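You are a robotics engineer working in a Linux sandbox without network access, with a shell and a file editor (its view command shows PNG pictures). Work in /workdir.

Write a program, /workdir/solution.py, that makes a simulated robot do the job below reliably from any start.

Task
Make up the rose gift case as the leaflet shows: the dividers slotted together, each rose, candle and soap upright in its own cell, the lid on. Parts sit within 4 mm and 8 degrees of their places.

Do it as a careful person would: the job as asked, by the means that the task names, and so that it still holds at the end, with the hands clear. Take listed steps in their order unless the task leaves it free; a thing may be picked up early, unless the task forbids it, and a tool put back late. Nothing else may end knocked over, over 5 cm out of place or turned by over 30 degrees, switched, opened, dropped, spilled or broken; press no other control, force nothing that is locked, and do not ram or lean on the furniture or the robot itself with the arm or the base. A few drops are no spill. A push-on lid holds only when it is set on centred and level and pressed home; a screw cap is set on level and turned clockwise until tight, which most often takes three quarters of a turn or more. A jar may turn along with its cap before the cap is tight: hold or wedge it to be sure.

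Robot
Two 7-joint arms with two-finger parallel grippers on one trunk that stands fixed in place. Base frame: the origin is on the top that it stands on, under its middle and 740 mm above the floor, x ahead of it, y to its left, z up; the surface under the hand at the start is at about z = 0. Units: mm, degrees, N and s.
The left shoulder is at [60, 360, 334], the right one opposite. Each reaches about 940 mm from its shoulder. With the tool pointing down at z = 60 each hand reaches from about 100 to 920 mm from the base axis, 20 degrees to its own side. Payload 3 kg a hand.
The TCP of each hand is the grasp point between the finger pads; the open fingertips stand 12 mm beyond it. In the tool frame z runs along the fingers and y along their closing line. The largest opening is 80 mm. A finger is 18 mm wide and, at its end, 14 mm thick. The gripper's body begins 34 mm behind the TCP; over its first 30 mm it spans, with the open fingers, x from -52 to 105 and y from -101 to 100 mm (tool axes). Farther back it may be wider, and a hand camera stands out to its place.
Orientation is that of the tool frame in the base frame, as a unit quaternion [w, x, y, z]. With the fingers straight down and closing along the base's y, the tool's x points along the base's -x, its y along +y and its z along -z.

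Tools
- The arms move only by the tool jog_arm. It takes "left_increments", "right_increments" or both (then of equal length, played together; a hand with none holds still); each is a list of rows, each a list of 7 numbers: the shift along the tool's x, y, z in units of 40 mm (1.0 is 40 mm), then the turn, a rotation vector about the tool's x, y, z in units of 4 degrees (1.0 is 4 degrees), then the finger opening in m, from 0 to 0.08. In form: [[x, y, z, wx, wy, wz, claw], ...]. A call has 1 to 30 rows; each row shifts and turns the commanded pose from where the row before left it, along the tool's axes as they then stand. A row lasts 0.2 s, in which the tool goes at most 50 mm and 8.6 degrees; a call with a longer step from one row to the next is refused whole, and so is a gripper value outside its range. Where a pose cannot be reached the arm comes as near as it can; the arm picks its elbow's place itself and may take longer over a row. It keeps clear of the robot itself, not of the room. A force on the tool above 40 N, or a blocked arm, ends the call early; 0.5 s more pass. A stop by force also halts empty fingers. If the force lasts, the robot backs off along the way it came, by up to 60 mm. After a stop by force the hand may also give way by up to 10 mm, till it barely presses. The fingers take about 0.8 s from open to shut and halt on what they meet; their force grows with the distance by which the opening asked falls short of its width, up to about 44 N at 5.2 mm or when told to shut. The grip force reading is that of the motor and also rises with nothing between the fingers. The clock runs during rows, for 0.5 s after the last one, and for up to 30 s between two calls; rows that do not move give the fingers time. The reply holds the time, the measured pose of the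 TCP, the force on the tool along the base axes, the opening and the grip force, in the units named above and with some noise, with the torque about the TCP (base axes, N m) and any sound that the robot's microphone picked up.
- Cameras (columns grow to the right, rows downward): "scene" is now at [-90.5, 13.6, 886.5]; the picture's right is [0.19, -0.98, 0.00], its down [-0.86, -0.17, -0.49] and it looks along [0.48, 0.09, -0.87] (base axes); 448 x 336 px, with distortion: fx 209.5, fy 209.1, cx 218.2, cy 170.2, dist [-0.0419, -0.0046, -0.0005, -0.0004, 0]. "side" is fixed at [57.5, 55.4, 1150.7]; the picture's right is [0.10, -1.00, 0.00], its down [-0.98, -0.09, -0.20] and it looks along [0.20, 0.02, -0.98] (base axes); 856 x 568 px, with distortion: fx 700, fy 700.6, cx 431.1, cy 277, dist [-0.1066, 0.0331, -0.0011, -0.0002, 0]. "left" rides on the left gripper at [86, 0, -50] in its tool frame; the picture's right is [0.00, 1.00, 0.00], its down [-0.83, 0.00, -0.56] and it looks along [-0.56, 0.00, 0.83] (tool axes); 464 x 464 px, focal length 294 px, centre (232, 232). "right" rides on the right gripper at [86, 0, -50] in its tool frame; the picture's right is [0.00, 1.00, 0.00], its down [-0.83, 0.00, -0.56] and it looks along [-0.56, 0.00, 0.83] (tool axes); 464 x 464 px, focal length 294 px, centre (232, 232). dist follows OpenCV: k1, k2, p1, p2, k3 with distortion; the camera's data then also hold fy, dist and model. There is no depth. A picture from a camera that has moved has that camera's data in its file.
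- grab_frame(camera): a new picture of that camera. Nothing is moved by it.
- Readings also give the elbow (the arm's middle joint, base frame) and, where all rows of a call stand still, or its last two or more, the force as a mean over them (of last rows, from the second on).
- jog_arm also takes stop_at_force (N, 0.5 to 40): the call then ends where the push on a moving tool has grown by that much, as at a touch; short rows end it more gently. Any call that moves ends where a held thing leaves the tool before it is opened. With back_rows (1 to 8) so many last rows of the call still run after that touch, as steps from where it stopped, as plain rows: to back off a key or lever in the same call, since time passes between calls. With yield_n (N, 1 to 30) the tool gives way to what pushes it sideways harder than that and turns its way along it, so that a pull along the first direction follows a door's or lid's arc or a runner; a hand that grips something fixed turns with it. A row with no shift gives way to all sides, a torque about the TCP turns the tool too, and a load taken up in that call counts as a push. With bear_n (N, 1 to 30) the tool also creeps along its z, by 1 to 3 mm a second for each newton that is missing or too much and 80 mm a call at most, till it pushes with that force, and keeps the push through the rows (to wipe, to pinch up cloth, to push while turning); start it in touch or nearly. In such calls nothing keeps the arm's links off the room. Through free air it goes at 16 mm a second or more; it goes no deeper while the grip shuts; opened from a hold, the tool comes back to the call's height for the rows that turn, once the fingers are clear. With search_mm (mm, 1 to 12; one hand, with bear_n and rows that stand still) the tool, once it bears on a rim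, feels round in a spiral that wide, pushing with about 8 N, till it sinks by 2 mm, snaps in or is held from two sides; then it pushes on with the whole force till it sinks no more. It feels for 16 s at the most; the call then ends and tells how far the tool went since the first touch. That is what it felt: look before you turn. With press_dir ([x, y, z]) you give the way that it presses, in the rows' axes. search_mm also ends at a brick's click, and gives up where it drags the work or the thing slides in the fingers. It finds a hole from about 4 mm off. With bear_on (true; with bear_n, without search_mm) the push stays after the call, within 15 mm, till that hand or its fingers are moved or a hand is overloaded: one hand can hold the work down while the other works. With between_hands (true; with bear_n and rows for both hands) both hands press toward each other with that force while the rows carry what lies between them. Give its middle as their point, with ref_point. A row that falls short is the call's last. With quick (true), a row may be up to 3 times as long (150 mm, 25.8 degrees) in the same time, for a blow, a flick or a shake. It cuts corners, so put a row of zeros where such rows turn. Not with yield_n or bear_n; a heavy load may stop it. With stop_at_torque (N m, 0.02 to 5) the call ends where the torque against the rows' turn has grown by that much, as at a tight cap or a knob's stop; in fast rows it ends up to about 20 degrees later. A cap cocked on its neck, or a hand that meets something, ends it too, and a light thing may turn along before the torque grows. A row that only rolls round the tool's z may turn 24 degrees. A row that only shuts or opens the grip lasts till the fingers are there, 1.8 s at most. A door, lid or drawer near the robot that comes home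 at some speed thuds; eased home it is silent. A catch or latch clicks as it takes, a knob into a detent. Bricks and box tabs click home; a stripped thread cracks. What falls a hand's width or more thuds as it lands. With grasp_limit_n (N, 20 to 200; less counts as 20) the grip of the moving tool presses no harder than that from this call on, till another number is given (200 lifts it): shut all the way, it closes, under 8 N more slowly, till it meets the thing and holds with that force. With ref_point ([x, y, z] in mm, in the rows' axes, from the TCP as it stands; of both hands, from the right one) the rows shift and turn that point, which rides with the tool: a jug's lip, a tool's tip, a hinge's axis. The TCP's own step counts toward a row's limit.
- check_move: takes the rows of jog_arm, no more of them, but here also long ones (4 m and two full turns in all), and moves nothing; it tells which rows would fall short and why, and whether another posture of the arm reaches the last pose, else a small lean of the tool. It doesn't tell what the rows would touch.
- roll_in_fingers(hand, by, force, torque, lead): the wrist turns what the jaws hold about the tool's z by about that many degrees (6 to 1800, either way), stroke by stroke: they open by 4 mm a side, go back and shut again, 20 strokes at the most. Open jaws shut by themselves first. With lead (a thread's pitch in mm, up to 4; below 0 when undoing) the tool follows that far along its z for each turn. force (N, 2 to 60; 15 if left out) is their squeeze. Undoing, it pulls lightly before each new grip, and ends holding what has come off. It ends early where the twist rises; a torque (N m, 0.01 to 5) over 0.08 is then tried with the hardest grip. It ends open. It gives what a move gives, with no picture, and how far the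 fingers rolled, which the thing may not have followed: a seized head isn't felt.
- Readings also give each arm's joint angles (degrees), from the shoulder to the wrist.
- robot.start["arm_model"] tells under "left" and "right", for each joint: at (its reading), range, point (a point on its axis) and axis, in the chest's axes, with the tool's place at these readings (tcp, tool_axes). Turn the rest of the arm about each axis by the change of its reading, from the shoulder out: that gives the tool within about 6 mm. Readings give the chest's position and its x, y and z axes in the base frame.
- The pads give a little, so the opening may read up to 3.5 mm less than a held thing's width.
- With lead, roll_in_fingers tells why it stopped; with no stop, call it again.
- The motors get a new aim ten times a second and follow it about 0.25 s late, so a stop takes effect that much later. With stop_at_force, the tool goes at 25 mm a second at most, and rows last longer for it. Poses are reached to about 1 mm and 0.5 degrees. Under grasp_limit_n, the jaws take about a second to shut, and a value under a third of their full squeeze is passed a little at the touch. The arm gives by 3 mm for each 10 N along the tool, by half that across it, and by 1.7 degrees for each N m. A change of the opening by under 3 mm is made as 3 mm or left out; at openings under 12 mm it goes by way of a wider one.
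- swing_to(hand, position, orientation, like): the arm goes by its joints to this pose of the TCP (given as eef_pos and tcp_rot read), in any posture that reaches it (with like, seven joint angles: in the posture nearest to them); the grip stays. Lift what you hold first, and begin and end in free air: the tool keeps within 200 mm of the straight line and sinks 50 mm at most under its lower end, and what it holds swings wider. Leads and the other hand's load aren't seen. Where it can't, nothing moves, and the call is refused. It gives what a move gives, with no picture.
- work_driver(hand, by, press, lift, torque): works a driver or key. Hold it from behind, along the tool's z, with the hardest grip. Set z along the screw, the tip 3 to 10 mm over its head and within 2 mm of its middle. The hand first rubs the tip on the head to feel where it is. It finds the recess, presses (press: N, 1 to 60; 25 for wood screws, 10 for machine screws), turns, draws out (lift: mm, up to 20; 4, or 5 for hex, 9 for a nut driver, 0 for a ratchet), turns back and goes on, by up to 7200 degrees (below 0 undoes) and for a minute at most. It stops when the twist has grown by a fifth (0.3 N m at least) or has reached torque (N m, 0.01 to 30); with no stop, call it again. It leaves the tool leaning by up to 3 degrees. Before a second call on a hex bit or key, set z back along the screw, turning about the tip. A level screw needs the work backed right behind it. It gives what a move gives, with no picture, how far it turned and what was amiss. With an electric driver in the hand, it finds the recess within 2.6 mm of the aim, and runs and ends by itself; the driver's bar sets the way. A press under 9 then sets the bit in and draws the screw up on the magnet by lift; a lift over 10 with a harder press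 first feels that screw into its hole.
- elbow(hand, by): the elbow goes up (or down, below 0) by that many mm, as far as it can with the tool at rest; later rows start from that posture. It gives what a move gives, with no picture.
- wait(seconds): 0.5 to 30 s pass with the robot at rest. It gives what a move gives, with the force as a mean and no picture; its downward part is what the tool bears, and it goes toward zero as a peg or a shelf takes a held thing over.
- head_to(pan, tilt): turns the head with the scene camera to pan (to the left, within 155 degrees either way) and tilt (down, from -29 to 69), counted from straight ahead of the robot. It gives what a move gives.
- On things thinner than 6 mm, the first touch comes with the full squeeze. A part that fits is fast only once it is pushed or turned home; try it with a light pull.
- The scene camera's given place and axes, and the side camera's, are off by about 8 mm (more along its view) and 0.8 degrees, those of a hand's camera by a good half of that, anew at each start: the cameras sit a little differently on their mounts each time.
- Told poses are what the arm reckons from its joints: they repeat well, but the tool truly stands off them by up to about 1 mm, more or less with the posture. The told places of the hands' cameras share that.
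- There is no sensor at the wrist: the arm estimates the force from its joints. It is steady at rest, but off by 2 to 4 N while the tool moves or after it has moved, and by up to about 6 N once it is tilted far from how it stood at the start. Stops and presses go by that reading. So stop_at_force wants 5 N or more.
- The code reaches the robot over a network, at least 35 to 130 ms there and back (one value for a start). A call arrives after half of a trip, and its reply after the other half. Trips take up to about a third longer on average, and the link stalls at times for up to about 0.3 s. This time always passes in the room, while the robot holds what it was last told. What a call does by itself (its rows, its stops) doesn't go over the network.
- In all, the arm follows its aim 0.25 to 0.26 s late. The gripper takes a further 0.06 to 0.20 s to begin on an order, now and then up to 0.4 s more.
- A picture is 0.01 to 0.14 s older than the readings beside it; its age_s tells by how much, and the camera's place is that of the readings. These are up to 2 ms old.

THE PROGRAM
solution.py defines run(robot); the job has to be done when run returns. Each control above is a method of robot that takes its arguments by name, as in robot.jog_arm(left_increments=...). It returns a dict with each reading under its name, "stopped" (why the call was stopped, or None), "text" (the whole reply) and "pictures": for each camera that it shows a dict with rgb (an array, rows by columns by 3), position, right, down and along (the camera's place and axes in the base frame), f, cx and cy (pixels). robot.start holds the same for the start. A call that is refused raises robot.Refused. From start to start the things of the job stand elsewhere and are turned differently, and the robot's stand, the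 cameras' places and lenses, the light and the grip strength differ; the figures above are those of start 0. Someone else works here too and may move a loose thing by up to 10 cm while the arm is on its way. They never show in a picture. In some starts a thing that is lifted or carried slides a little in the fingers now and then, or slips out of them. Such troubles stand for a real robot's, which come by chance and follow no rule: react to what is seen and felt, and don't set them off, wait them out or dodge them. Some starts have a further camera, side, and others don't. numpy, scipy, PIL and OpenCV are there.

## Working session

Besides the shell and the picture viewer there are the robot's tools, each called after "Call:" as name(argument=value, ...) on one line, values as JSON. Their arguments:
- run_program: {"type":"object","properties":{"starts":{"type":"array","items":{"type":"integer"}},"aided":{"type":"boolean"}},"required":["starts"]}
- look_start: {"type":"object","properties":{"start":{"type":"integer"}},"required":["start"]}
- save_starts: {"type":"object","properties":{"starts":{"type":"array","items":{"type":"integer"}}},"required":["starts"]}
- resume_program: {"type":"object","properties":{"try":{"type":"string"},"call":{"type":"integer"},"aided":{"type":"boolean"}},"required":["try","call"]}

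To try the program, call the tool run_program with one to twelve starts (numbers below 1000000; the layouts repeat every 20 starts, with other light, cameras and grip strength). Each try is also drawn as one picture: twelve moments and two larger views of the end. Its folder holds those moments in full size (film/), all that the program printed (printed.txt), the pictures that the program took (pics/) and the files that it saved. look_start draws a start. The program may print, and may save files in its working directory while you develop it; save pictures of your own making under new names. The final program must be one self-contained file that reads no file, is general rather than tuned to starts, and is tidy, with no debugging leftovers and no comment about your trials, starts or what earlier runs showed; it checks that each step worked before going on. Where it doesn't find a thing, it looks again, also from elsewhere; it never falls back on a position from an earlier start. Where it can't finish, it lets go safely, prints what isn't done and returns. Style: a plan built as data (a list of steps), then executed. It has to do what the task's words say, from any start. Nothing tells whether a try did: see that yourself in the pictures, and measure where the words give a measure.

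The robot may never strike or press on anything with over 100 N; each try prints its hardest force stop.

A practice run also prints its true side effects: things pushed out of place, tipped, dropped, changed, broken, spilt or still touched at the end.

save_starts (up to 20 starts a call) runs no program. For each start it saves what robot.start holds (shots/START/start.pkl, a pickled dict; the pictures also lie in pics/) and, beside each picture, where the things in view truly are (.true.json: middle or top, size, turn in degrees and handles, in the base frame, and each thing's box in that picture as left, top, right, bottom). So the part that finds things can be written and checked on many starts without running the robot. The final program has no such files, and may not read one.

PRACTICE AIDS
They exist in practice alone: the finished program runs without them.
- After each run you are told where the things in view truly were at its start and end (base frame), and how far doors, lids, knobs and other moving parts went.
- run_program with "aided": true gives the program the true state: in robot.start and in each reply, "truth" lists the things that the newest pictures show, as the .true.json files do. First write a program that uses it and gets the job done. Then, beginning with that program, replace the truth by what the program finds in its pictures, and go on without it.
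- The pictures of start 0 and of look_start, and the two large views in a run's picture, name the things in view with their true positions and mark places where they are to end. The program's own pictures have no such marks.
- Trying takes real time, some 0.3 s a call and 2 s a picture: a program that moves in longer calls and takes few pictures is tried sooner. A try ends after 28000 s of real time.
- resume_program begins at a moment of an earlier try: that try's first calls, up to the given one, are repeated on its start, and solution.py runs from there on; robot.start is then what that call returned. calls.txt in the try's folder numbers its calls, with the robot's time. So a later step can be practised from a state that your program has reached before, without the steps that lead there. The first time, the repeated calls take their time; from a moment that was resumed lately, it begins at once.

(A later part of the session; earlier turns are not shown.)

```bash
cd /workdir && cat src/c_parts.py src/d_vision.py
```

```text
# ---------------------------------------------------------------- the parts
# Each part's frame stands in the middle of its foot, with x along its length.

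MAT_TOP = 8.0
CASE_INSIDE, CASE_RIM, CASE_FOOT = (90.0, 81.0), (97.2, 88.2), (104.0, 95.0)
CASE_TOP, CASE_FLOOR = 31.0, 5.5
CELL = np.array([61.0, 55.0])
DIVIDERS = {'long divider': 93.0, 'short divider': 84.0}  # half lengths
DIVIDER_HEIGHT, DIVIDER_THICKNESS = 26.0, 3.0
DIVIDER_END = np.array([(-1.3, 0), (0, 3), (0, 23), (-1.3, 26)])  # the corners of an end, along and up
HOLDER_PLACE = 55.0  # a loose divider stands in two blocks, this far from its middle
LID_SIDES, LID_FRAME, LID_TOP = (103.0, 94.0), (101.7, 92.7), 57.0
KNOB_RADIUS, KNOB_TOP = 11.0, 80.0
LEAFLET_HALF, LEAFLET_TOP, LEAFLET_LEAN = 210.0, 265.0, 0.55
ROSE = [(0, 13.3), (11, 15.5), (22, 18.5), (30, 19.6), (36, 19.2), (40.5, 17.4), (43, 14)]
PROFILES = {  # heights and radii of the round parts
    'red rose': np.array(ROSE), 'white rose': np.array(ROSE), 'candle': np.array([(0, 18.2), (38.5, 19.3)]),
    'soap': np.array([(0, 18.5), (2, 20.4), (26, 21.3), (33, 19.7), (38, 15.5)])}
WAIST = 20.0  # about half the height of each of them


def ground_near(z):
    """The height of a mat or of the table, whichever a foot that is seen at some height stands on."""
    return MAT_TOP if z > 4.5 else 0.0


def circle_points(radius, z, count):
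    return carry(pose(z * UP), turn(2, np.arange(count) * 360 / count)[:, :, 0] * radius)


def surface_points(kind):
    """Points that cover a part closely enough for no finger to fit between them."""
    if kind in PROFILES:
        heights, radii = PROFILES[kind].T
        rings = [circle_points(np.interp(z, heights, radii), z, 14) for z in np.linspace(0, heights[-1], 6)]
        return np.vstack(rings + [circle_points(7, z, 4) for z in heights[[0, -1]]])
    if kind in DIVIDERS:
        return np.vstack([ring_points((DIVIDERS[kind], DIVIDER_THICKNESS / 2), z, 7)
                          for z in np.linspace(0, DIVIDER_HEIGHT, 3)])
    if kind == 'holder':
        return np.vstack([sheet_points((12, 7), 9, 5) + (x, 0, 0) for x in (-HOLDER_PLACE, HOLDER_PLACE)])
    if kind == 'case':
        return np.vstack([ring_points(CASE_INSIDE, CASE_TOP, 7), ring_points(CASE_RIM, CASE_TOP, 7),
                          ring_points(CASE_FOOT, 14, 7), sheet_points(CASE_INSIDE, CASE_FLOOR, 12)])
    if kind == 'lid':
        return np.vstack([sheet_points(LID_SIDES, LID_TOP, 11), circle_points(KNOB_RADIUS, KNOB_TOP, 8)]
                         + [ring_points(LID_SIDES, z, 11) for z in np.linspace(0, LID_TOP, 6)])
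    return np.vstack([line_points((z * LEAFLET_LEAN, -LEAFLET_HALF, z), (z * LEAFLET_LEAN, LEAFLET_HALF, z), 13)
                      for z in np.linspace(0, LEAFLET_TOP, 24)])


@dataclass(eq=False)
class Thing:
    kind: str
    frame: np.ndarray
    step: object = None  # the step for which it was set in the case

    def middle(self):
        height = WAIST if self.kind in PROFILES else DIVIDER_HEIGHT / 2 if self.kind in DIVIDERS else 0
        return carry(self.frame, height * UP)

    def points(self):
        return carry(self.frame, surface_points(self.kind))

    def solids(self):
        """Convex pieces, each given by points, that cover the thing."""
        if self.kind != 'case':
            return [self.points()]
        rings = [corners(CASE_INSIDE, CASE_FLOOR), corners(CASE_INSIDE, CASE_TOP), corners(CASE_RIM, CASE_TOP),
                 corners(CASE_FOOT, 14), corners(CASE_FOOT, 0)]
        return [carry(self.frame, np.vstack([ring[[k - 1, k]] for ring in rings])) for k in range(4)]


# ---------------------------------------------------------------- pictures

TINTS = {  # 100 log(red / green) and 100 log(blue / green), which shade does not change
    'wood': (17, -27), 'mat': (21, -16), 'wax': (4, -14), 'white': (0, -2), 'slate': (-3, 10),
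    'purple': (23, 43), 'red': (70, 10), 'green': (-30, -45), 'gold': (25, -60)}
BODY_TINTS = {'red rose': ('red',), 'white rose': ('white', 'wax'), 'candle': ('wax', 'white'), 'soap': ('purple',)}
FOOT_TINTS = {'red rose': ('green',), 'white rose': ('green',), 'candle': ('gold',), 'soap': ()}


def blurred(picture):
    return cv2.GaussianBlur(picture['rgb'].astype(np.float32), (0, 0), 0.7)


def tint_of(rgb):
    return 100 * np.log((rgb[..., ::2] + 4) / (rgb[..., 1:2] + 4))


def sample(image, pixels):
    """The values of an image at some pixels, 0 outside it."""
    grid = np.ascontiguousarray(pixels, np.float32)
    grid = grid.reshape(len(grid), -1, 2)
    return cv2.remap(image, grid, None, cv2.INTER_LINEAR).reshape(pixels.shape[:-1] + image.shape[2:])


class View:
    """A picture from the camera on a hand."""

    def __init__(self, picture, arm):
        self.arm, self.tool, self.width = arm, arm.tool, arm.width
        self.told = pose(picture['position'], np.array([picture[axis] for axis in ('right', 'down', 'along')]).T)
        self.focal, self.centre = picture['f'], np.array([picture['cx'], picture['cy']]) - 0.5
        self.rgb = blurred(picture)
        self.blue = self.rgb[..., 2].copy()
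        self.gold = 30 * (np.sqrt(self.rgb[..., 1] + 4) - np.sqrt(self.blue + 4))
        self.tint = tint_of(self.rgb)
        self.refresh()

    def refresh(self):
        """Applies what is known of the camera's true place and colour cast."""
        self.camera = self.told @ small_pose(self.arm.lens)
        self.eye = self.camera[:3, 3]
        gaps = norm(self.tint[..., None, :] - np.float32(self.arm.cast + np.array(list(TINTS.values()))))
        self.labels = gaps.argmin(-1).astype(np.uint8)
        fingers = self.covered([carry(self.tool, box_corners([box])) for box in finger_boxes(self.width)], 8)
        self.free = 1 - fingers

    def align(self, seen, true):
        """Shifts the camera so that what it shows at one pose comes to lie at another."""
        self.camera = true @ inverse(seen) @ self.camera
        self.eye = self.camera[:3, 3]

    def pixels(self, points):
        """Pixels of points that are given in the camera's frame."""
        return self.centre + self.focal * points[..., :2] / np.maximum(points[..., 2:], 1.0)

    def project(self, points):
        return self.pixels(carry(inverse(self.camera), points))

    def covered(self, solids, margin):
        """The pixels that some convex solids, given by their points, cover."""
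        mask = np.zeros(self.blue.shape, np.uint8)
        for solid in solids:
            hull = cv2.convexHull(self.project(solid).clip(-4000, 4000).astype(np.int32))
            cv2.fillConvexPoly(mask, hull, 1)
            cv2.polylines(mask, [hull], True, 1, 2 * margin + 1)
        return mask.astype(np.float32)

    def clear_of(self, solids):
        """The pixels that show neither the fingers nor some solids."""
        return self.free * (1 - self.covered(solids, 2))

    def mask(self, *tints):
        return np.float32([name in tints for name in TINTS])[self.labels]

    def shows(self, points):
        points = np.atleast_2d(points)
        return (sample(self.free, self.project(points)) > 0.99) & self.overlooks(points)

    def overlooks(self, points):
        """Whether some points are near enough, or seen steeply enough, to tell what stands there."""
        sights = self.eye - points
        return norm(sights[..., :2]) < np.maximum(1.15 * sights[..., 2], 250)


def colour_cast(views):
    """How far a camera shifts the tints, judged by the table top."""
    tints, cast = np.vstack([view.tint[::4, ::4].reshape(-1, 2) for view in views]), np.zeros(2)
    for _ in range(6):
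        offsets = np.vstack([tints - TINTS['wood'], tints - TINTS['mat']])
        cast = np.median(offsets[norm(offsets - cast) < 6], axis=0)
    return cast


class Chart:
    """A grid over the table, onto which pictures are laid."""

    def __init__(self, step, low=(90.0, -800.0), high=(720.0, 800.0)):
        self.step = step
        self.places = np.stack(np.meshgrid(*(np.arange(a, b, step) for a, b in zip(low, high)), indexing='ij'), -1)

    def lay(self, views, image_of, z, hidden=()):
        """The mean of some images over a level plane, and where any of them shows it past some solids."""
        points = np.dstack([self.places, np.full(self.places.shape[:2], z)])
        total, count = np.zeros((2,) + points.shape[:2], np.float32)
        for view in views:
            pixels = view.project(points)
            weight = sample(view.clear_of(hidden), pixels) * view.overlooks(points)
            total += weight * sample(image_of(view), pixels)
            count += weight
        return total / np.maximum(count, 1e-3), np.minimum(count, 1)

    def mean_over(self, layer, points):
        """For each place, the mean of a layer over some points laid out around that place."""
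        cells = np.round(points[:, :2] / self.step).astype(int)
        reach = np.abs(cells).max(0)
        kernel = np.zeros(2 * reach + 1, np.float32)
        np.add.at(kernel, tuple((cells + reach).T), 1 / len(points))
        return cv2.filter2D(layer, -1, kernel, borderType=cv2.BORDER_CONSTANT)

    def best_places(self, rate, yaws, count=1, apart=25.0):
        """The level frames that rate highest, with their ratings; `rate` gives a layer for each rotation."""
        ratings = np.array([rate(turn(2, yaw)) for yaw in yaws])
        best, found = ratings.max(0), []
        for _ in range(count):
            cell = np.unravel_index(best.argmax(), best.shape)
            found.append((best[cell], pose([*self.places[cell], 0], turn(2, yaws[ratings[:, *cell].argmax()]))))
            best[norm(self.places - self.places[cell]) < apart] = -np.inf
        return found


# ---------------------------------------------------------------- fitting parts with straight edges

ROUNDED = -1.0


def make_marks(points, along, outward, style=0.0):
    """Points on an edge of a part, each with the edge's direction and the way to its darker side.

    With a width as `style` they lie on a bright line instead; a ROUNDED edge is sharp only as a skyline."""
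    points = np.atleast_2d(points)
    return np.c_[points, np.tile([*along, *outward, style], (len(points), 1))]


def rectangle_marks(half, z, sign=1, style=0.0):
    ends = corners(half, z)
    return np.vstack([make_marks(line_points(a, b, 4)[2:-2], unit(b - a), sign * np.cross(unit(b - a), UP), style)
                      for a, b in zip(np.roll(ends, 1, axis=0), ends)])


def match_marks(view, image, free, seen, marks, reach):
    """Searches an image across each mark; `seen` is the part's pose in the camera's frame.

    Returns which marks are in sight, which of them were found, where, and their normals."""
    points, along, outward, style = np.split(marks, [3, 6, 9], axis=1)
    local = carry(seen, points)
    pixels = view.pixels(local)
    normals = unit(view.pixels(carry(seen, points + 0.5 * along)) - pixels)[:, ::-1] * [1, -1]
    normals[np.sum((view.pixels(carry(seen, points + 0.5 * outward)) - pixels) * normals, 1) < 0] *= -1
    offsets = np.arange(-reach, reach + 0.1, 0.25)

    def profile(shift):
        return sample(image, pixels[:, None] + (offsets + shift)[..., None] * normals[:, None])

    half = np.maximum(style * view.focal / np.maximum(local[:, 2:], 30) / 2, 1.0)
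    crest = (profile(1 - half) + profile(half - 1) - profile(-1 - half) - profile(half + 1)) / 2
    strength = np.where(style > 0, crest, profile(-1.0) - profile(1.0))
    best = strength.argmax(1)
    middle = np.clip(best, 1, len(offsets) - 2)
    before, peak, after = (strength[np.arange(len(best)), middle + k] for k in (-1, 0, 1))
    shifts = offsets[middle] + 0.125 * (before - after) / np.minimum(before - 2 * peak + after, -1e-6)
    shown = (local[:, 2] > 20) & (sample(free, pixels + np.array([-4, 4])[:, None, None] * normals).min(0) > 0.99)
    shown &= (style[:, 0] != ROUNDED) | (np.sum(outward @ seen[:3, :3].T * unit(local), 1) > 0.25)
    return shown, shown & (best == middle) & (peak > 6), pixels + shifts[:, None] * normals, normals


@dataclass
class Fit:
    values: np.ndarray
    shown: np.ndarray  # for each view and mark, whether the mark is in sight
    met: np.ndarray  # and whether it lies on an edge

    def shares(self):
        return self.met.sum(1) / np.maximum(self.shown.sum(1), 1)


def fit_marks(views, channel, marks, seen, spread, reaches, hidden=()):
    """Fits some values, which start at 0 and may be off by `spread`, so that marks lie on the edges seen.

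    `seen(values, view)` is the part's pose in that view's camera frame."""
    values, spread = np.zeros(len(spread)), np.array(spread, float)
    frees = [view.clear_of(hidden) for view in views]

    def errors(x):
        return [np.sum((view.pixels(carry(seen(x, view), marks[:, :3])) - pixels) * normals, 1)
                for view, (_, _, pixels, normals) in zip(views, matches)]

    for reach in reaches:
        matches = [match_marks(view, getattr(view, channel), free, seen(values, view), marks, reach)
                   for view, free in zip(views, frees)]
        used = np.concatenate([match[1] for match in matches])
        for _ in range(4):
            error = np.concatenate(errors(values))
            slopes = np.array([np.concatenate(errors(values + 0.01 * axis)) - error
                               for axis in np.eye(len(values))]) / 0.01
            weighted = slopes * used / (1 + (error / (0.25 * reach + 0.2)) ** 2)
            values = values - np.linalg.solve(weighted @ slopes.T + np.diag(spread ** -2.0),
                                              weighted @ error + values * spread ** -2.0)
    return Fit(values, np.array([match[0] for match in matches]),
               np.array([match[1] for match in matches]) & (np.abs(errors(values)) < 1.5))


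def level_change(values):
    """A pose from a shift in x and y and a turn about z."""
    return pose([values[0], values[1], 0], turn(2, values[2]))


CASE_MARKS = np.vstack([rectangle_marks(np.add(CASE_RIM, 0.3), CASE_TOP, style=ROUNDED),
                        rectangle_marks(np.subtract(CASE_INSIDE, 0.3), CASE_TOP, -1)])
LID_MARKS = np.vstack([rectangle_marks(LID_FRAME, z, style=2.5) for z in (3.2, LID_TOP - 1.8)])


def spot_case(views):
    """Where the case about is, by its white rim."""
    chart = Chart(3.0)
    blue, _ = chart.lay(views, lambda view: view.blue / (cv2.blur(view.blue, (41, 41)) + 10), CASE_TOP)
    inside, rim, outside = (ring_points(np.add(CASE_INSIDE, grown), 0, 2) for grown in (-9, 3.5, 13))

    def rate(rot):
        return 3 * chart.mean_over(blue, rim @ rot.T) - chart.mean_over(blue, np.vstack([inside, outside, outside])
                                                                         @ rot.T) * 3

    return chart.best_places(rate, np.arange(0, 180, 3))[0][1]


def both_ways(frame):
    """A frame and the same turned by a quarter, as a rough look may mistake a box's length for its width."""
    return [frame, frame @ pose(rot=turn(2, 90))]


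def fit_level(views, marks, frame, spread, reaches, hidden=()):
< truncated lines 316-334 >
...ef refit_case(view, frame, hidden):
    """Where one close picture shows the case, or None if that is not within a few mm of a frame."""
    found, fit = fit_free([view], 'blue', CASE_MARKS, frame, [20, 20, 0.3, 0.1, 0.1, 10], (8, 4, 3, 3), hidden)
    along = np.abs(CASE_MARKS[:, 3]) > 0.5
    share = min(fit.met[0, sides].sum() / (fit.shown[0, sides].sum() + 8) for sides in (along, ~along))
    LOG('case', fit.values, share)
    return found if share > 0.5 and difference(found, frame)[0] < 6 else None


def fit_lens(views, frame):
    """Fits the case's place together with the error of the camera's mounting."""
    lens = views[0].arm.lens

    def seen(x, view):
        return inverse(view.told @ small_pose(lens + x[3:])) @ frame @ level_change(x)

    fit = fit_marks(views, 'blue', CASE_MARKS, seen, [20, 20, 10, 6, 6, 10, 1, 1, 1], (14, 10, 7, 5, 3, 2, 2))
    return frame @ level_change(fit.values), lens + fit.values[3:], fit


def spot_leaflet(views):
    """Where the leaflet's foot is, by its edge against the table."""
    chart = Chart(4.0, high=(760.0, 800.0))
    paper, seen = chart.lay(views, lambda view: view.mask('white', 'wax', 'slate'), 0)
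    paper = (paper - 0.5) * seen
    sheet = sheet_points((12, LEAFLET_HALF - 4), 0, 4)
    beside = np.vstack([sheet_points((12, 10), 0, 4) + (16, side * (LEAFLET_HALF + 22), 0) for side in (1, -1)])

    def rate(rot):
        return (chart.mean_over(paper, (sheet + (14, 0, 0)) @ rot.T) - 0.2 * chart.mean_over(paper, beside @ rot.T)
                - chart.mean_over(paper, (sheet * (0.5, 1, 1) - (8, 0, 0)) @ rot.T))

    return chart.best_places(rate, np.arange(-20, 21, 2))[0]


def spot_lid(views, z):
    """Where the lid about is, by its gold frame and knob, if it stands at that height."""
    chart = Chart(3.0)
    ridges, _ = chart.lay(views, lambda view: cv2.blur(view.gold, (3, 3)) - cv2.blur(view.gold, (15, 15)), z + LID_TOP)
    gold, _ = chart.lay(views, lambda view: view.mask('gold'), z + KNOB_TOP - 5)
    knob = chart.mean_over(gold, sheet_points((6, 6), 0, 3))
    frame = ring_points(LID_FRAME, 0, 2)
    rating, place = chart.best_places(lambda rot: chart.mean_over(ridges.clip(-10, 20), frame @ rot.T) / 15 + knob,
                                      np.arange(0, 180, 3))[0]
    return rating, shifted(place, z * UP)


def edge_marks(half):
    """The marks along a divider's top edge, up to some distance from its middle."""
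    return make_marks(line_points((-half, 0, DIVIDER_HEIGHT), (half, 0, DIVIDER_HEIGHT), 2),
                      (1, 0, 0), (0, 1, 0), DIVIDER_THICKNESS)


def spot_edges(views, z, hidden):
    """The rough frames of what may be dividers that stand at a height, by their bright top edges."""
    def ridges(view):
        crests = cv2.morphologyEx(np.log(view.blue + 10), cv2.MORPH_TOPHAT, np.ones((9, 9), np.uint8))
        return cv2.blur(np.minimum(crests, 0.5) * view.clear_of(hidden), (3, 3))

    chart, line = Chart(3.0, high=(600.0, 800.0)), line_points((-84, 0, 0), (84, 0, 0), 1)
    layer, _ = chart.lay(views, ridges, z + DIVIDER_HEIGHT)
    places = chart.best_places(lambda rot: chart.mean_over(layer, line @ rot.T), np.arange(0, 180, 3), count=12)
    return [shifted(frame, z * UP) for rating, frame in places if rating > 0.12]


def measure_divider(views, frame):
    """The divider whose top edge runs near a frame's x axis, if two pictures show all of it; else None."""
    frame = fit_free(views, 'blue', edge_marks(60), frame, [0.1, 10, 2, 0.01, 0.01, 5], (7, 4, 3))[0]
    frame, marks, lit = pose([*frame[:2, 3], ground_near(frame[2, 3])], turn(2, yaw_of(frame))), edge_marks(140), []
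    for view in views:
        own, fit = fit_level([view], edge_marks(60), frame, [0.1, 3, 1], (4, 2))
        if fit.met.mean() > 0.7:
            fit = fit_level([view], marks, own, [0.1, 0.3, 0.1], (2,))[1]
            lit.append(fit.met[0] - 0.5 * fit.shown[0])
    if len(lit) < 2:
        return None
    rating, kind, middle = max((np.mean(lit, 0)[np.abs(marks[:, 0] - middle) < half].sum(), kind, middle)
                               for kind, half in DIVIDERS.items() for middle in np.arange(-49.5, 50))
    return Thing(kind, frame @ pose((middle, 0, 0))) if 0.33 < rating / DIVIDERS[kind] else None


def near_end_shift(view, kind, frame, reach):
    """How far a divider that is seen edge on lies shifted along its length, or None if its end doesn't show."""
    eye = carry(inverse(frame), view.eye)
    end = np.sign(eye[0])
    outline_points = DIVIDER_END + (DIVIDERS[kind], 0)
    along, up = outline_points[np.argmax((outline_points[:, 0] - end * eye[0]) / (eye[2] - outline_points[:, 1]))]
    shifts, window = np.arange(-reach, reach, 0.2), 7
    points = np.array([[(end * (along + shift), across, up) for shift in shifts] for across in (0, -3, 3)])
    pixels = view.project(carry(frame, points))
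    middle, left, right = np.where(sample(view.free, pixels) > 0.99, sample(view.gold, pixels), np.nan)
    drops = [np.convolve(line, np.repeat([-1, 1], window) / window, 'valid')
             for line in (middle, (middle - np.maximum(left, right)).clip(0))]
    drops = np.nan_to_num(np.minimum(*drops))
    return end * (shifts[drops.argmax() + window] - 0.1) if drops.max() > 8 else None


def refit_divider(view, kind, frame, spread):
    """The frame of a divider that is seen edge on, the share of its edge that was found, and its shift lengthwise."""
    frame, fit = fit_level([view], edge_marks(DIVIDERS[kind] - 4), frame, spread, (14, 8, 4, 3))
    shift = near_end_shift(view, kind, frame, 18)
    LOG('divider', fit.values, fit.met.sum(), fit.shown.sum(), shift)
    return frame @ pose((shift or 0, 0, 0)), fit.shares()[0], shift


def fit_sunk_divider(views, kind, seat, hidden):
    """The frame of a divider in or on its grooves, or None. Either of its ends may be stuck on the rim."""
    half, guesses = DIVIDERS[kind], []
    for lifts in ((0, 0), (10, 10), (25, 25), (25, 0), (0, 25)):
        guesses.append(seat @ pose(np.mean(lifts) * UP, turn(1, np.degrees((lifts[0] - lifts[1]) / (2 * half)))))
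    frame, fit = best_fit([fit_free(views, 'blue', edge_marks(half - 8), guess, [0.1, 2, 6, 0.1, 4, 1], (6, 3, 2),
                                    hidden) for guess in guesses])
    LOG('sunk', (inverse(seat) @ frame)[:3, 3], rotation_vector((inverse(seat) @ frame)[:3, :3]), fit.shares(), fit.shown.sum(1))
    return frame if fit.shares().min() > 0.45 else None


# ---------------------------------------------------------------- fitting round parts

def spread_directions(count):
    heights = 1 - (np.arange(count) + 0.5) * 2 / count
    return turn(2, np.arange(count) * 137.508)[:, :, 0] * np.sqrt(1 - heights ** 2)[:, None] + heights[:, None] * UP


AXES = np.vstack([UP, spread_directions(900)])
STANDING_FIRST = 0.08 * (AXES[:, 2] < 1) + 0.15 * (AXES[:, 2] < -0.2)


def standing_along(axis, middle):
    """The frame of a round part with that axis and that middle."""
    rot = Rotation.align_vectors([axis], [UP])[0].as_matrix()
    return pose(middle - WAIST * axis, rot)


def outline(view, kind, middle, hidden=()):
    """Planes through the camera that touch a round part near a place: rows of a normal and an offset."""
    sight = middle - view.eye
    across = standing_along(unit(sight), middle)[:3, :2].T
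    rays, radii = turn(2, np.arange(0, 360, 6))[:, :2, 0], np.arange(0, 42, 0.4)
    pixels = view.project(middle + radii[:, None] * (rays @ across)[:, None])
    own = BODY_TINTS[kind] + FOOT_TINTS[kind]
    inside = sample(view.mask(*own), pixels)
    banded = sample(view.mask(*FOOT_TINTS[kind]), pixels)
    last = np.cumsum((inside + 2.5 * banded)[:, :-12] - 0.5, 1).argmax(1)
    others = view.mask(*{'red', 'purple', 'green'} - set(own))
    clear = sample(view.clear_of(hidden) * (1 - others), pixels) > 0.7
    each = np.arange(len(rays))
    good = (last > 15) & (last < len(radii) - 14) & clear[each, last] & clear[each, last + 7]
    good &= inside[each, last + 7] < 0.5
    extents = np.where(good, (radii[last] + 0.2) * (rays @ rays.T), -np.inf)
    farthest = extents.argmax(1)
    sure = (good & np.roll(good, 1) & np.roll(good, -1))[farthest] & (np.sum(rays * rays[farthest], 1) > 0.75)
    normals = unit(rays[sure] @ across * norm(sight) - extents.max(1)[sure, None] * unit(sight))
    return np.c_[normals, normals @ view.eye]


def overhang(kind, cosines, above=0.0):
    """How far a round part, above some height, reaches from its middle at these cosines to its axis."""
    heights, radii = PROFILES[kind].T
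    cosines = np.clip(cosines, -1, 1)[..., None]
    return ((np.maximum(heights, above) - WAIST) * cosines + radii * np.sqrt(1 - cosines ** 2)).max(-1)


def body_share(views, kind, frame):
    """How much of a round part's outline, as far as it is in sight, is filled with its body's tint."""
    areas = [view.covered([Thing(kind, frame).points()], 0) * view.free for view in views]
    filled = sum((area * view.mask(*BODY_TINTS[kind])).sum() for area, view in zip(areas, views))
    return filled / max(np.sum(areas), 1)


def side_share(views, kind, frame, z):
    """How much of a round part's side shows its body's tint at a height, or 0.5 if none of it is in sight."""
    shares = [0.5]
    normals = circle_points(1, 0, 24) @ frame[:3, :3].T
    points = carry(frame, z * UP) + normals * np.interp(z, *PROFILES[kind].T)
    for view in views:
        facing = view.shows(points) & (np.sum(unit(view.eye - points) * normals, 1) > 0.35)
        shares += list(sample(view.mask(*BODY_TINTS[kind]), view.project(points))[facing])
    return np.mean(shares)


def fit_round(views, kind, middle, hidden, axis=None):
    """The frame of a round part near a place on the table or a mat, and its misfit in mm. Its axis may be known."""
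    axes, bias = (AXES, STANDING_FIRST) if axis is None else (np.array([axis]), 0)
    shaded = 9.0 * bool(FOOT_TINTS[kind])  # so much of its foot may be missed
    frame, misfit = None, np.inf
    for _ in range(2):
        planes = np.vstack([outline(view, kind, middle, hidden) for view in views])
        count = len(planes)
        if count < 20:
            return None, np.inf
        planes = np.vstack([planes] + [(0, 0, -1, 0)] * 6)
        normals, room = planes[:, :3], planes[:, 3] - planes[:, :3] @ middle
        most = overhang(kind, axes @ normals.T)
        least = overhang(kind, axes @ normals.T, above=shaded)
        least[:, count:] = most[:, count:]
        most[:, count:] += MAT_TOP
        likeliest = np.where(np.arange(len(planes)) < count, most - 0.2 * (most - least), np.nan)
        shifts = np.zeros((len(axes), 3))
        for step in range(7):
            spans = room - shifts @ normals.T
            errors = spans - np.clip(spans, least, most)
            errors += 0.35 * np.nan_to_num(spans - errors - likeliest)
            weights = 1 / (1 + errors ** 2 * (step > 0))
            weighted = weights[..., None] * normals
            shifts += np.linalg.solve(weighted.transpose(0, 2, 1) @ normals + 0.02 * np.eye(3),
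                                      np.einsum('anj,an->aj', weighted, errors)[..., None])[..., 0]
        costs = bias - np.log(weights).mean(1)
        rated = []
        for k in distinct(axes, costs):
            frame = standing_along(axes[k], middle + shifts[k])
            banded = side_share(views, kind, frame, 8) - side_share(views, kind, frame, 28)
            rated.append((costs[k] + 0.3 * banded * bool(FOOT_TINTS[kind]), k))
        best = min(rated)[1]
        middle = middle + shifts[best]
        frame, misfit = standing_along(axes[best], middle), np.percentile(np.abs(errors[best]), 75)
    return frame, misfit


def distinct(axes, costs, count=4):
    """The cheapest axes that lie well apart."""
    costs, found = costs.copy(), []
    while len(found) < count and np.isfinite(costs).any():
        found.append(costs.argmin())
        costs[axes @ axes[found[-1]] > 0.8] = np.inf
    return found


RINGS = {  # seen from above: the outline's height, radius and raggedness, the weight of rings within, the least rating
    'candle': (38.5, 19.3, 0.6, 0, 0.6), 'soap': (27, 21.2, 1.0, 0, 0.5),
    'red rose': (32, 19.4, 1.2, 0, 0.5), 'white rose': (32, 19.8, 1.2, 0.6, 0.29)}


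def fit_in_cell(view, kind, place):
    """The frame of a round part that stands upright near a place, by a picture from about above; or None."""
    z, radius, ragged, within, least = RINGS[kind]
    steps = np.arange(-80, 81) * 0.4
    grid = np.stack(np.meshgrid(steps, steps, z), -1)[:, :, 0]
    pixels, radii = view.project(carry(place, grid)), norm(grid[..., :2])
    tinted = cv2.GaussianBlur(sample(view.mask(*BODY_TINTS[kind]), pixels), (0, 0), 3)
    image = np.log(sample(view.rgb, pixels) + 8) if 'white' in BODY_TINTS[kind] else tinted[..., None]
    down, across = np.gradient(image, axis=(0, 1))
    slopes = (across + 1j * down) ** 2
    slopes = slopes.sum(2) / (np.abs(slopes).sum(2) + 0.04 ** 2)
    rim, inner = np.exp(-0.5 * ((radii - radius) / ragged) ** 2), ((radii > 3) & (radii < 17)) / (radii + 1)
    rings = ((1 - within) * rim / rim.sum() + within * inner / inner.sum()) * np.exp(
        2j * np.arctan2(grid[..., 1], grid[..., 0]))
    rating = sum(cv2.filter2D(part(slopes), -1, part(rings)) for part in (np.real, np.imag)) * (radii < 12)
    best = np.unravel_index(rating.argmax(), rating.shape)
    filled = tinted[norm(grid - grid[best]) < 15].mean()
    LOG('in cell', kind, grid[best][:2], rating[best], filled)
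    return place @ pose(grid[best] * (1, 1, 0)) if rating[best] > least and filled > 0.6 else None


def spot_rounds(views, kind, hidden, room):
    """The rough middles of the round parts of about a kind's tint that some views show past some solids."""
    chart = Chart(3.0, (90.0, room[0, 1] + 30), room[1, :2] - 30)
    disc = np.vstack([circle_points(radius, 0, 12) for radius in (3, 7, 11, 14)])
    layer, _ = chart.lay(views, lambda view: view.mask(*BODY_TINTS[kind], *FOOT_TINTS[kind]), WAIST + 10, hidden)
    rating = chart.mean_over(layer, disc) - 0.7 * chart.mean_over(layer, circle_points(36, 0, 40))
    return [frame[:3, 3] + (WAIST + 6) * UP
            for value, frame in chart.best_places(lambda _: rating, [0], count=7, apart=32) if value > 0.4]


def pale_kind(views, middle, hidden):
    """Whether a pale part is a candle, smooth with a gold band, or the white rose, creased with a green foot."""
    creases, foot = [0.0], 0.0
    for view in views:
        near = view.covered([middle + 30 * spread_directions(60)], 0) * view.clear_of(hidden) > 0
        light = np.log(view.blue + 10)
        pale = cv2.erode(view.mask('white', 'wax'), np.ones((5, 5), np.uint8)) > 0
        creases += list(np.abs(light - cv2.GaussianBlur(light, (0, 0), 1.5))[near & pale])
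        foot += (view.mask('green') - view.mask('gold'))[near].sum() / max(near.sum(), 1) / len(views)
    return 'white rose' if np.median(creases) + 0.2 * foot > 0.02 else 'candle'
```

```bash
cd /workdir && cat src/e_scene.py; sed -n 60,90p src/b_motion.py; grep -n "def fit_level" -A22 src/d_vision.py
```

```text
# ---------------------------------------------------------------- what is known of the table

FEET = [np.vstack([circle_points(radius, z, 12) for z in (0, 330)]) + (x, y, 0)
        for x, y, radius in ((35, 360, 110), (35, -360, 110), (0, 0, 70))]


class Scene:
    """The things on the table as they were last seen, and the looks that keep them up to date."""

    def __init__(self):
        self.things = []
        self.room = np.array([(-400.0, -640.0, 0.0), (690.0, 640.0, 2000.0)])
        self.chart = Chart(5.0)
        self.mat = np.zeros(self.chart.places.shape[:2], np.float32)
        self.wood = self.mat.copy()
        self.views = []  # the last pictures of loose things

    def all(self, *kinds):
        return [thing for thing in self.things if thing.kind in kinds]

    def one(self, kind):
        return next(iter(self.all(kind)), None)

    def loose(self, *kinds):
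        return [thing for thing in self.all(*kinds) if thing.step is None]

    def put(self, kind, frame):
        """Notes where the only thing of a kind is; what stands in the case goes along with it."""
        thing = self.one(kind)
        if thing is None:
            self.things.append(Thing(kind, frame))
            return
        if frame[:3, 0] @ thing.frame[:3, 0] < 0:
            frame = frame @ pose(rot=turn(2, 180))
        for each in [other for other in self.things if kind == 'case' and self.in_case(other)]:
            each.frame = frame @ inverse(thing.frame) @ each.frame
        thing.frame = frame

    def in_case(self, thing):
        case = self.one('case')
        return thing is not case and (np.abs(carry(inverse(case.frame), thing.middle())[:2]) < CASE_INSIDE).all()

    def clutter(self, *without):
        """Everything but some things; while the table is unknown, all the room that things may take up."""
        points = [thing.points() for thing in self.things if thing not in without]
        points.append(np.insert(self.chart.places[::2, ::2][self.mat[::2, ::2] > 0.5], 2, MAT_TOP, axis=1))
        if not self.one('leaflet'):
            points += [surface_points('leaflet') + (480, y, 0) for y in (-200, 200)]
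        if not self.one('case') or not self.wood.any():
            points.append(sheet_points((220, 700), KNOB_TOP + MAT_TOP, 25) + (400, 0, 0))
        return Clutter(np.vstack(points), self.room)

    def solids(self, *kinds):
        return [solid for thing in self.all(*kinds) for solid in thing.solids()]

    def screens(self, kind):
        """The solids that may hide a round part or be mistaken for it; the case's floor can shine like a pale one."""
        if 'white' in BODY_TINTS[kind]:
            return [self.one('case').points()] + self.solids('lid', 'leaflet') + FEET
        return self.solids('case', 'leaflet') + [thing.points() for thing in self.all(*DIVIDERS) if thing.step]

    def free_places(self, thing, away_from):
        """Level poses for a thing with room around them, and more room toward some points; the nearest first."""
        chart = self.chart

        def gaps_to(points):
            return cKDTree(points[points[:, 2] < 120, :2]).query(chart.places, distance_upper_bound=150)[0]

        free = gaps_to(np.vstack([other.points() for other in self.things if other is not thing] + FEET)) > 28
        free &= gaps_to(away_from) > 40
        free &= np.abs(chart.places[..., 1]) < self.room[1, 1] - 60
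        usable = (chart.places[..., 0] > 270) & (chart.places[..., 0] < self.room[1, 0] - 160)
        usable &= (np.indices(usable.shape) % 5 == 0).all(0)
        frames = []
        for yaw in [0] if thing.kind in PROFILES else yaw_of(thing.frame) + np.array([0, 45, 90, 135]):
            foot = sheet_points(surface_points(thing.kind).max(0)[:2] + 8, 0, 4) @ turn(2, yaw).T
            on_mat, bare = (chart.mean_over(layer, foot) > 0.97
                            for layer in (self.mat, np.float32(self.wood > 0.5) * (1 - self.mat)))
            fit = usable & (chart.mean_over(np.float32(free), foot) > 0.9999) & (on_mat | bare | (thing.kind == 'lid'))
            frames += [pose((*spot, z), turn(2, yaw)) for spot, z in zip(chart.places[fit], MAT_TOP * on_mat[fit])]
        return sorted(frames, key=lambda frame: np.dot(difference(frame, thing.frame), (1, 0.3)))

    # ---- looks

    def views_of(self, arm, target, offsets, swerves=repeat(0)):
        """Pictures of a place from some offsets, as far as the arm gets there."""
        clutter = self.clutter()
        views = [arm.go_look(np.add(target, offset), target, clutter, swerve)
                 for offset, swerve in zip(offsets, swerves)]
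        return [view for view in views if view]

    def pair_over(self, arm, target, height, apart, yaw=None):
        """Two pictures of a place from above, some way apart across a direction."""
        views, outward = [], turn(2, bearing(np.subtract(target, arm.chain.shoulder)) if yaw is None else yaw)
        offsets = [outward @ (x * apart, y * apart, height) for x, y in ((0, -0.5), (0, 0.5), (0.7, 0), (-0.7, 0))]
        offsets[:2] = sorted(offsets[:2], key=lambda offset: norm(target + offset - arm.tool[:3, 3]))
        while offsets and len(views) < 2:
            views += self.views_of(arm, target, [offsets.pop(0)])
        if len(views) < 2:
            raise Trouble(f'the {arm.name} hand cannot look at {np.round(target)}')
        return views

    def survey(self, arm, height=440):
        """Pictures of an arm's half of the table."""
        return [view for y in (450, 240, 30) for view in self.views_of(arm, (350, arm.side * y, 0), [(30, 0, height)])]

    def calibrate(self, arm, survey):
        """Finds the case, and by it how the camera truly sits on the hand."""
        arm.cast = colour_cast(survey)
        rough = spot_case(survey)
        for height in (400, 480, 440):
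            views = self.views_of(arm, rough[:3, 3] + CASE_TOP * UP,
                                  [(20, 0, 330), (30, 0, 200), (-10, -75, 215), (-75, 0, 165), (-10, 75, 215)],
                                  [0, 0, 90, 0, -90])
            frame, lens, fit = best_fit([fit_lens(views, guess) for guess in both_ways(spot_case(views[:2]))])
            if len(views) > 2 and fit.shares().min() > 0.65:
                arm.lens = lens
                self.put('case', frame)
                for view in survey:
                    view.refresh()
                return
            rough = spot_case(self.survey(arm, height)[1:])
        raise Trouble('the case is not to be seen')

    def track_case(self, views, hidden=()):
        """Updates the case's place by some pictures and aligns them to it; returns whether they show it."""
        frames = [refit_case(view, self.one('case').frame, list(hidden) + self.solids(*PROFILES)) for view in views]
        if any(frame is None for frame in frames):
            return False
        self.put('case', pose(carry(frames[-1], CASE_TOP * UP) * (1, 1, 0), turn(2, yaw_of(frames[-1]))))
        for view, frame in zip(views, frames):
            view.align(frame, self.one('case').frame)
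        return True

    def find_case(self, arm):
        """Looks for the case from above, where it was and farther off."""
        for height in (280, 430):
            views = self.pair_over(arm, self.one('case').frame[:3, 3], height, 110)
            frame, fit = best_fit([fit_level(views, CASE_MARKS, guess, [20, 20, 10], (12, 8, 4, 2, 2))
                                   for guess in both_ways(spot_case(views))])
            if fit.shares().min() > 0.55 and fit.met.sum() > 130:
                self.put('case', frame)
                return
        raise Trouble('the case is not to be seen')

    def inspect(self, arm, spot, height, apart):
        """Pictures of a spot in the case, each aligned by the rim: two some way apart, or one from straight above."""
        for _ in range(2):
            case = self.one('case').frame
            views = [] if apart else self.views_of(arm, carry(case, spot), [height * UP])
            views = views or self.pair_over(arm, carry(case, spot), height, apart or 40, yaw_of(case) + 45)
            if self.track_case(views):
                return views
            self.find_case(arm)
        raise Trouble('the case does not stay in sight')

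    def look_around(self, arm, target, yaw=None):
        """Looks at a place from above, notes what is there, and returns the loose things seen."""
        self.views = self.pair_over(arm, target, 280, 150, yaw)
        self.note_ground(self.views)
        return self.update(self.views)

    def look_closely(self, arm, thing):
        """Measures how a round part lies or leans."""
        self.views = self.views[-1:] + self.pair_over(arm, thing.middle(), 150, 170)
        frame, misfit = fit_round(self.views, thing.kind, thing.middle(), self.screens(thing.kind))
        if misfit > 2.5:
            raise Trouble(f'the {thing.kind} cannot be made out')
        thing.frame = self.at_rest(frame)

    # ---- what pictures tell

    def confirm(self, thing, view):
        """Refines a thing's place by a close picture; returns whether it still is there."""
        kind, frame, views = thing.kind, thing.frame, self.views + [view]
        if kind in DIVIDERS:
            frame, share, _ = refit_divider(view, kind, frame, [0.1, 4, 2])
            there = share > 0.4
        elif kind == 'lid':
            frame, fit = fit_free(views, 'gold', LID_MARKS, frame, [3, 3, 3, 2, 2, 3], (5, 3, 2))
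            LOG('lid', fit.values, fit.shares(), fit.shown.sum(1))
            there = fit.shares()[-1] > 0.3
        elif self.in_case(thing):
            return self.track_case([view])
        else:
            frame, misfit = fit_round(views, kind, thing.middle(), self.screens(kind), frame[:3, 2])
            LOG('round', frame is not None and (frame[:3, 3] - thing.frame[:3, 3], misfit, body_share([view], kind, frame)))
            there = misfit < 2.5 and body_share([view], kind, frame) > 0.4
            frame = there and self.at_rest(frame)
        if there:
            thing.frame = frame
        return there

    def measure_placed(self, kind, place, views):
        """The frame of a part that was set at a place in the case, or None if it is not to be seen there."""
        if kind in DIVIDERS:
            return fit_sunk_divider(views, kind, place, self.solids(*PROFILES))
        if kind == 'lid':
            frame, fit = fit_free(views, 'gold', LID_MARKS, place, [6, 6, 10, 6, 6, 4], (12, 8, 4, 3, 2))
            LOG('lid on', (inverse(place) @ frame)[:3, 3], rotation_vector((inverse(place) @ frame)[:3, :3]), fit.shares())
            return frame if fit.shares().min() > 0.4 else None
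        return fit_in_cell(views[0], kind, place)

    def note_ground(self, views):
        """Notes where the mats are and where the table top is bare."""
        mat, seen = self.chart.lay(views, lambda view: cv2.medianBlur(view.mask('mat'), 5), MAT_TOP)
        wood, _ = self.chart.lay(views, lambda view: cv2.medianBlur(view.mask('wood'), 5), 0)
        mat = cv2.morphologyEx(np.float32(mat > 0.5), cv2.MORPH_OPEN, np.ones((3, 3), np.uint8))
        mat = cv2.morphologyEx(mat, cv2.MORPH_CLOSE, np.ones((13, 13), np.uint8))
        self.mat, self.wood = np.where(seen > 0.5, mat, self.mat), np.where(seen > 0.5, wood, self.wood)

    def note_room(self):
        """Lets the arms go as far sideways as the table was seen to reach."""
        wide = np.flatnonzero((self.wood > 0.7).sum(0) > 12)
        ends = self.chart.places[0, wide[[0, -1]], 1]
        self.room[:, 1] = min(ends[0] + 10, self.room[0, 1]), max(ends[1] - 10, self.room[1, 1])

    def note_leaflet(self, views):
        rating, frame = spot_leaflet(views)
        if rating > 0.6:
            self.put('leaflet', frame)

    def update(self, views):
        """Notes the loose things that some pictures show; returns them."""
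        return self.note_lid(views) + self.note_dividers(views) + self.note_rounds(views)

    def note_lid(self, views):
        rating, rough = spot_lid(views, MAT_TOP)
        if rating < 1 or not all(view.shows(rough[:3, 3])[0] for view in views[:2]):
            return []
        frame, fit = best_fit([fit_free(views, 'gold', LID_MARKS, guess, [10, 10, 4, 4, 4, 10], (10, 7, 4, 3, 2))
                               for guess in both_ways(rough)])
        LOG('lid', rating, frame[:3, 3], fit.met.sum(), fit.shown.sum())
        if fit.met.sum() < max(0.5 * fit.shown.sum(), 150):
            return []
        self.put('lid', frame)
        return self.all('lid')

    def note_dividers(self, views):
        if sum(thing.step is not None for thing in self.all(*DIVIDERS)) == 4:
            return []
        found = []
        for rough in spot_edges(views, MAT_TOP, [self.one('case').points()] + self.solids('lid', 'leaflet')):
            if all((np.abs(carry(inverse(other.frame), rough[:3, 3])[:2]) > (150, 15)).any() for other in found):
                found += filter(None, [measure_divider(views, rough)])
        for thing in self.loose(*DIVIDERS):
            fit = fit_level(views, edge_marks(80), thing.frame, [0.1, 3, 1], (4, 2))[1]
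            if fit.shown.mean() > 0.8 and fit.met.sum() < 0.3 * fit.shown.sum():
                self.things.remove(thing)
        return self.replace(found, DIVIDERS)

    def note_rounds(self, views):
        for thing in self.loose(*PROFILES):
            in_sight = [view for view in views if view.shows(thing.points()).all()]
            if in_sight and body_share(in_sight, thing.kind, thing.frame) < 0.15:
                self.things.remove(thing)
        found = []
        for tint in ('red rose', 'soap', 'white rose'):
            hidden = self.screens(tint)
            for middle in spot_rounds(views, tint, hidden, self.room):
                kind = pale_kind(views, middle, hidden) if tint == 'white rose' else tint
                known = [thing for thing in self.all(*PROFILES) if norm((thing.middle() - middle)[:2]) < 22]
                in_sight = [view for view in views if view.shows(middle)[0]]
                if any(thing.step for thing in known) or len(in_sight) < 1 + bool(known):
                    continue
                frame, misfit = fit_round(in_sight, kind, middle, hidden)
                if misfit < 2.5 and body_share(in_sight, kind, frame) > 0.25:
                    found.append(Thing(kind, self.at_rest(frame)))
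        return self.replace(found, PROFILES)

    def replace(self, found, kinds):
        """Notes some loose things in place of those of some kinds that were thought to be there."""
        for thing in found:
            for other in self.loose(*kinds):
                if norm(other.middle() - thing.middle()) < 25:
                    self.things.remove(other)
            self.things.append(thing)
        return [thing for thing in found if thing in self.things]

    def at_rest(self, frame):
        """A round part's frame, set straight on the ground if it nearly is."""
        if tilt_of(frame) > 11:
            return frame
        x, y, z = carry(frame, (WAIST + 5) * UP)
        return pose([x, y, CASE_FLOOR if self.in_case(Thing('spot', frame)) else ground_near(z - WAIST - 5)])
    def gaps_to_balls(self, middles, radii):
        gaps = np.minimum(self.gaps_to_room(middles), self.tree.query(middles, distance_upper_bound=130)[0])
        return (gaps - radii).min(-1)


class Arm:
    """One arm with its hand: what it last read, where it is told to be, and how it gets elsewhere."""

    def __init__(self, robot, name):
        self.robot, self.name = robot, name
        self.chain = Chain(robot.start['arm_model'][name], robot.start['chest position'])
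        self.side = np.sign(self.chain.shoulder[1])
        self.neighbour = NO_BALLS  # the other arm, where it rests
        self.load = NO_BOXES
        self.lens, self.cast = np.zeros(6), np.zeros(2)
        self.random = np.random.default_rng(0)
        self.read(robot.start)
        self.aim, self.opening = self.tool, min(self.width, 80.0)

    def read(self, reply):
        w, x, y, z = reply[self.name + '_tcp_rot']
        self.tool = pose(reply[self.name + '_eef_pos'], Rotation.from_quat([x, y, z, w]).as_matrix())
        self.posture = np.array(reply[self.name + '_joint angles'], float)
        self.width = reply[self.name + '_width']
        self.force = np.array(reply[self.name + '_force'], float)

    def take_in(self, reply):
        """Reads the reply to a move, and raises if the move was cut short."""
        self.read(reply)
        why = reply['stopped']
        if why:
242:def fit_level(views, marks, frame, spread, reaches, hidden=()):
243-    """Shifts and turns a part in its own plane until its marks lie on the edges seen."""
244-    fit = fit_marks(views, 'blue', marks, lambda x, view: inverse(view.camera) @ frame @ level_change(x),
245-                    spread, reaches, hidden)
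246-    return frame @ level_change(fit.values), fit
247-
248-
249-def fit_free(views, channel, marks, frame, spread, reaches, hidden=()):
250-    """As `fit_level`, but in all six ways that a part can move."""
251-    fit = fit_marks(views, channel, marks, lambda x, view: inverse(view.camera) @ frame @ small_pose(x),
252-                    spread, reaches, hidden)
253-    return frame @ small_pose(fit.values), fit
254-
255-
256-def best_fit(results):
257-    """Of some results that each end in a fit, the one with the most marks met."""
258-    return max(results, key=lambda result: result[-1].met.sum())
259-
260-
261-def refit_case(view, frame, hidden):
262-    """Where one close picture shows the case, or None if that is not within a few mm of a frame."""
263-    found, fit = fit_free([view], 'blue', CASE_MARKS, frame, [20, 20, 0.3, 0.1, 0.1, 10], (8, 4, 3, 3), hidden)
264-    along = np.abs(CASE_MARKS[:, 3]) > 0.5
```

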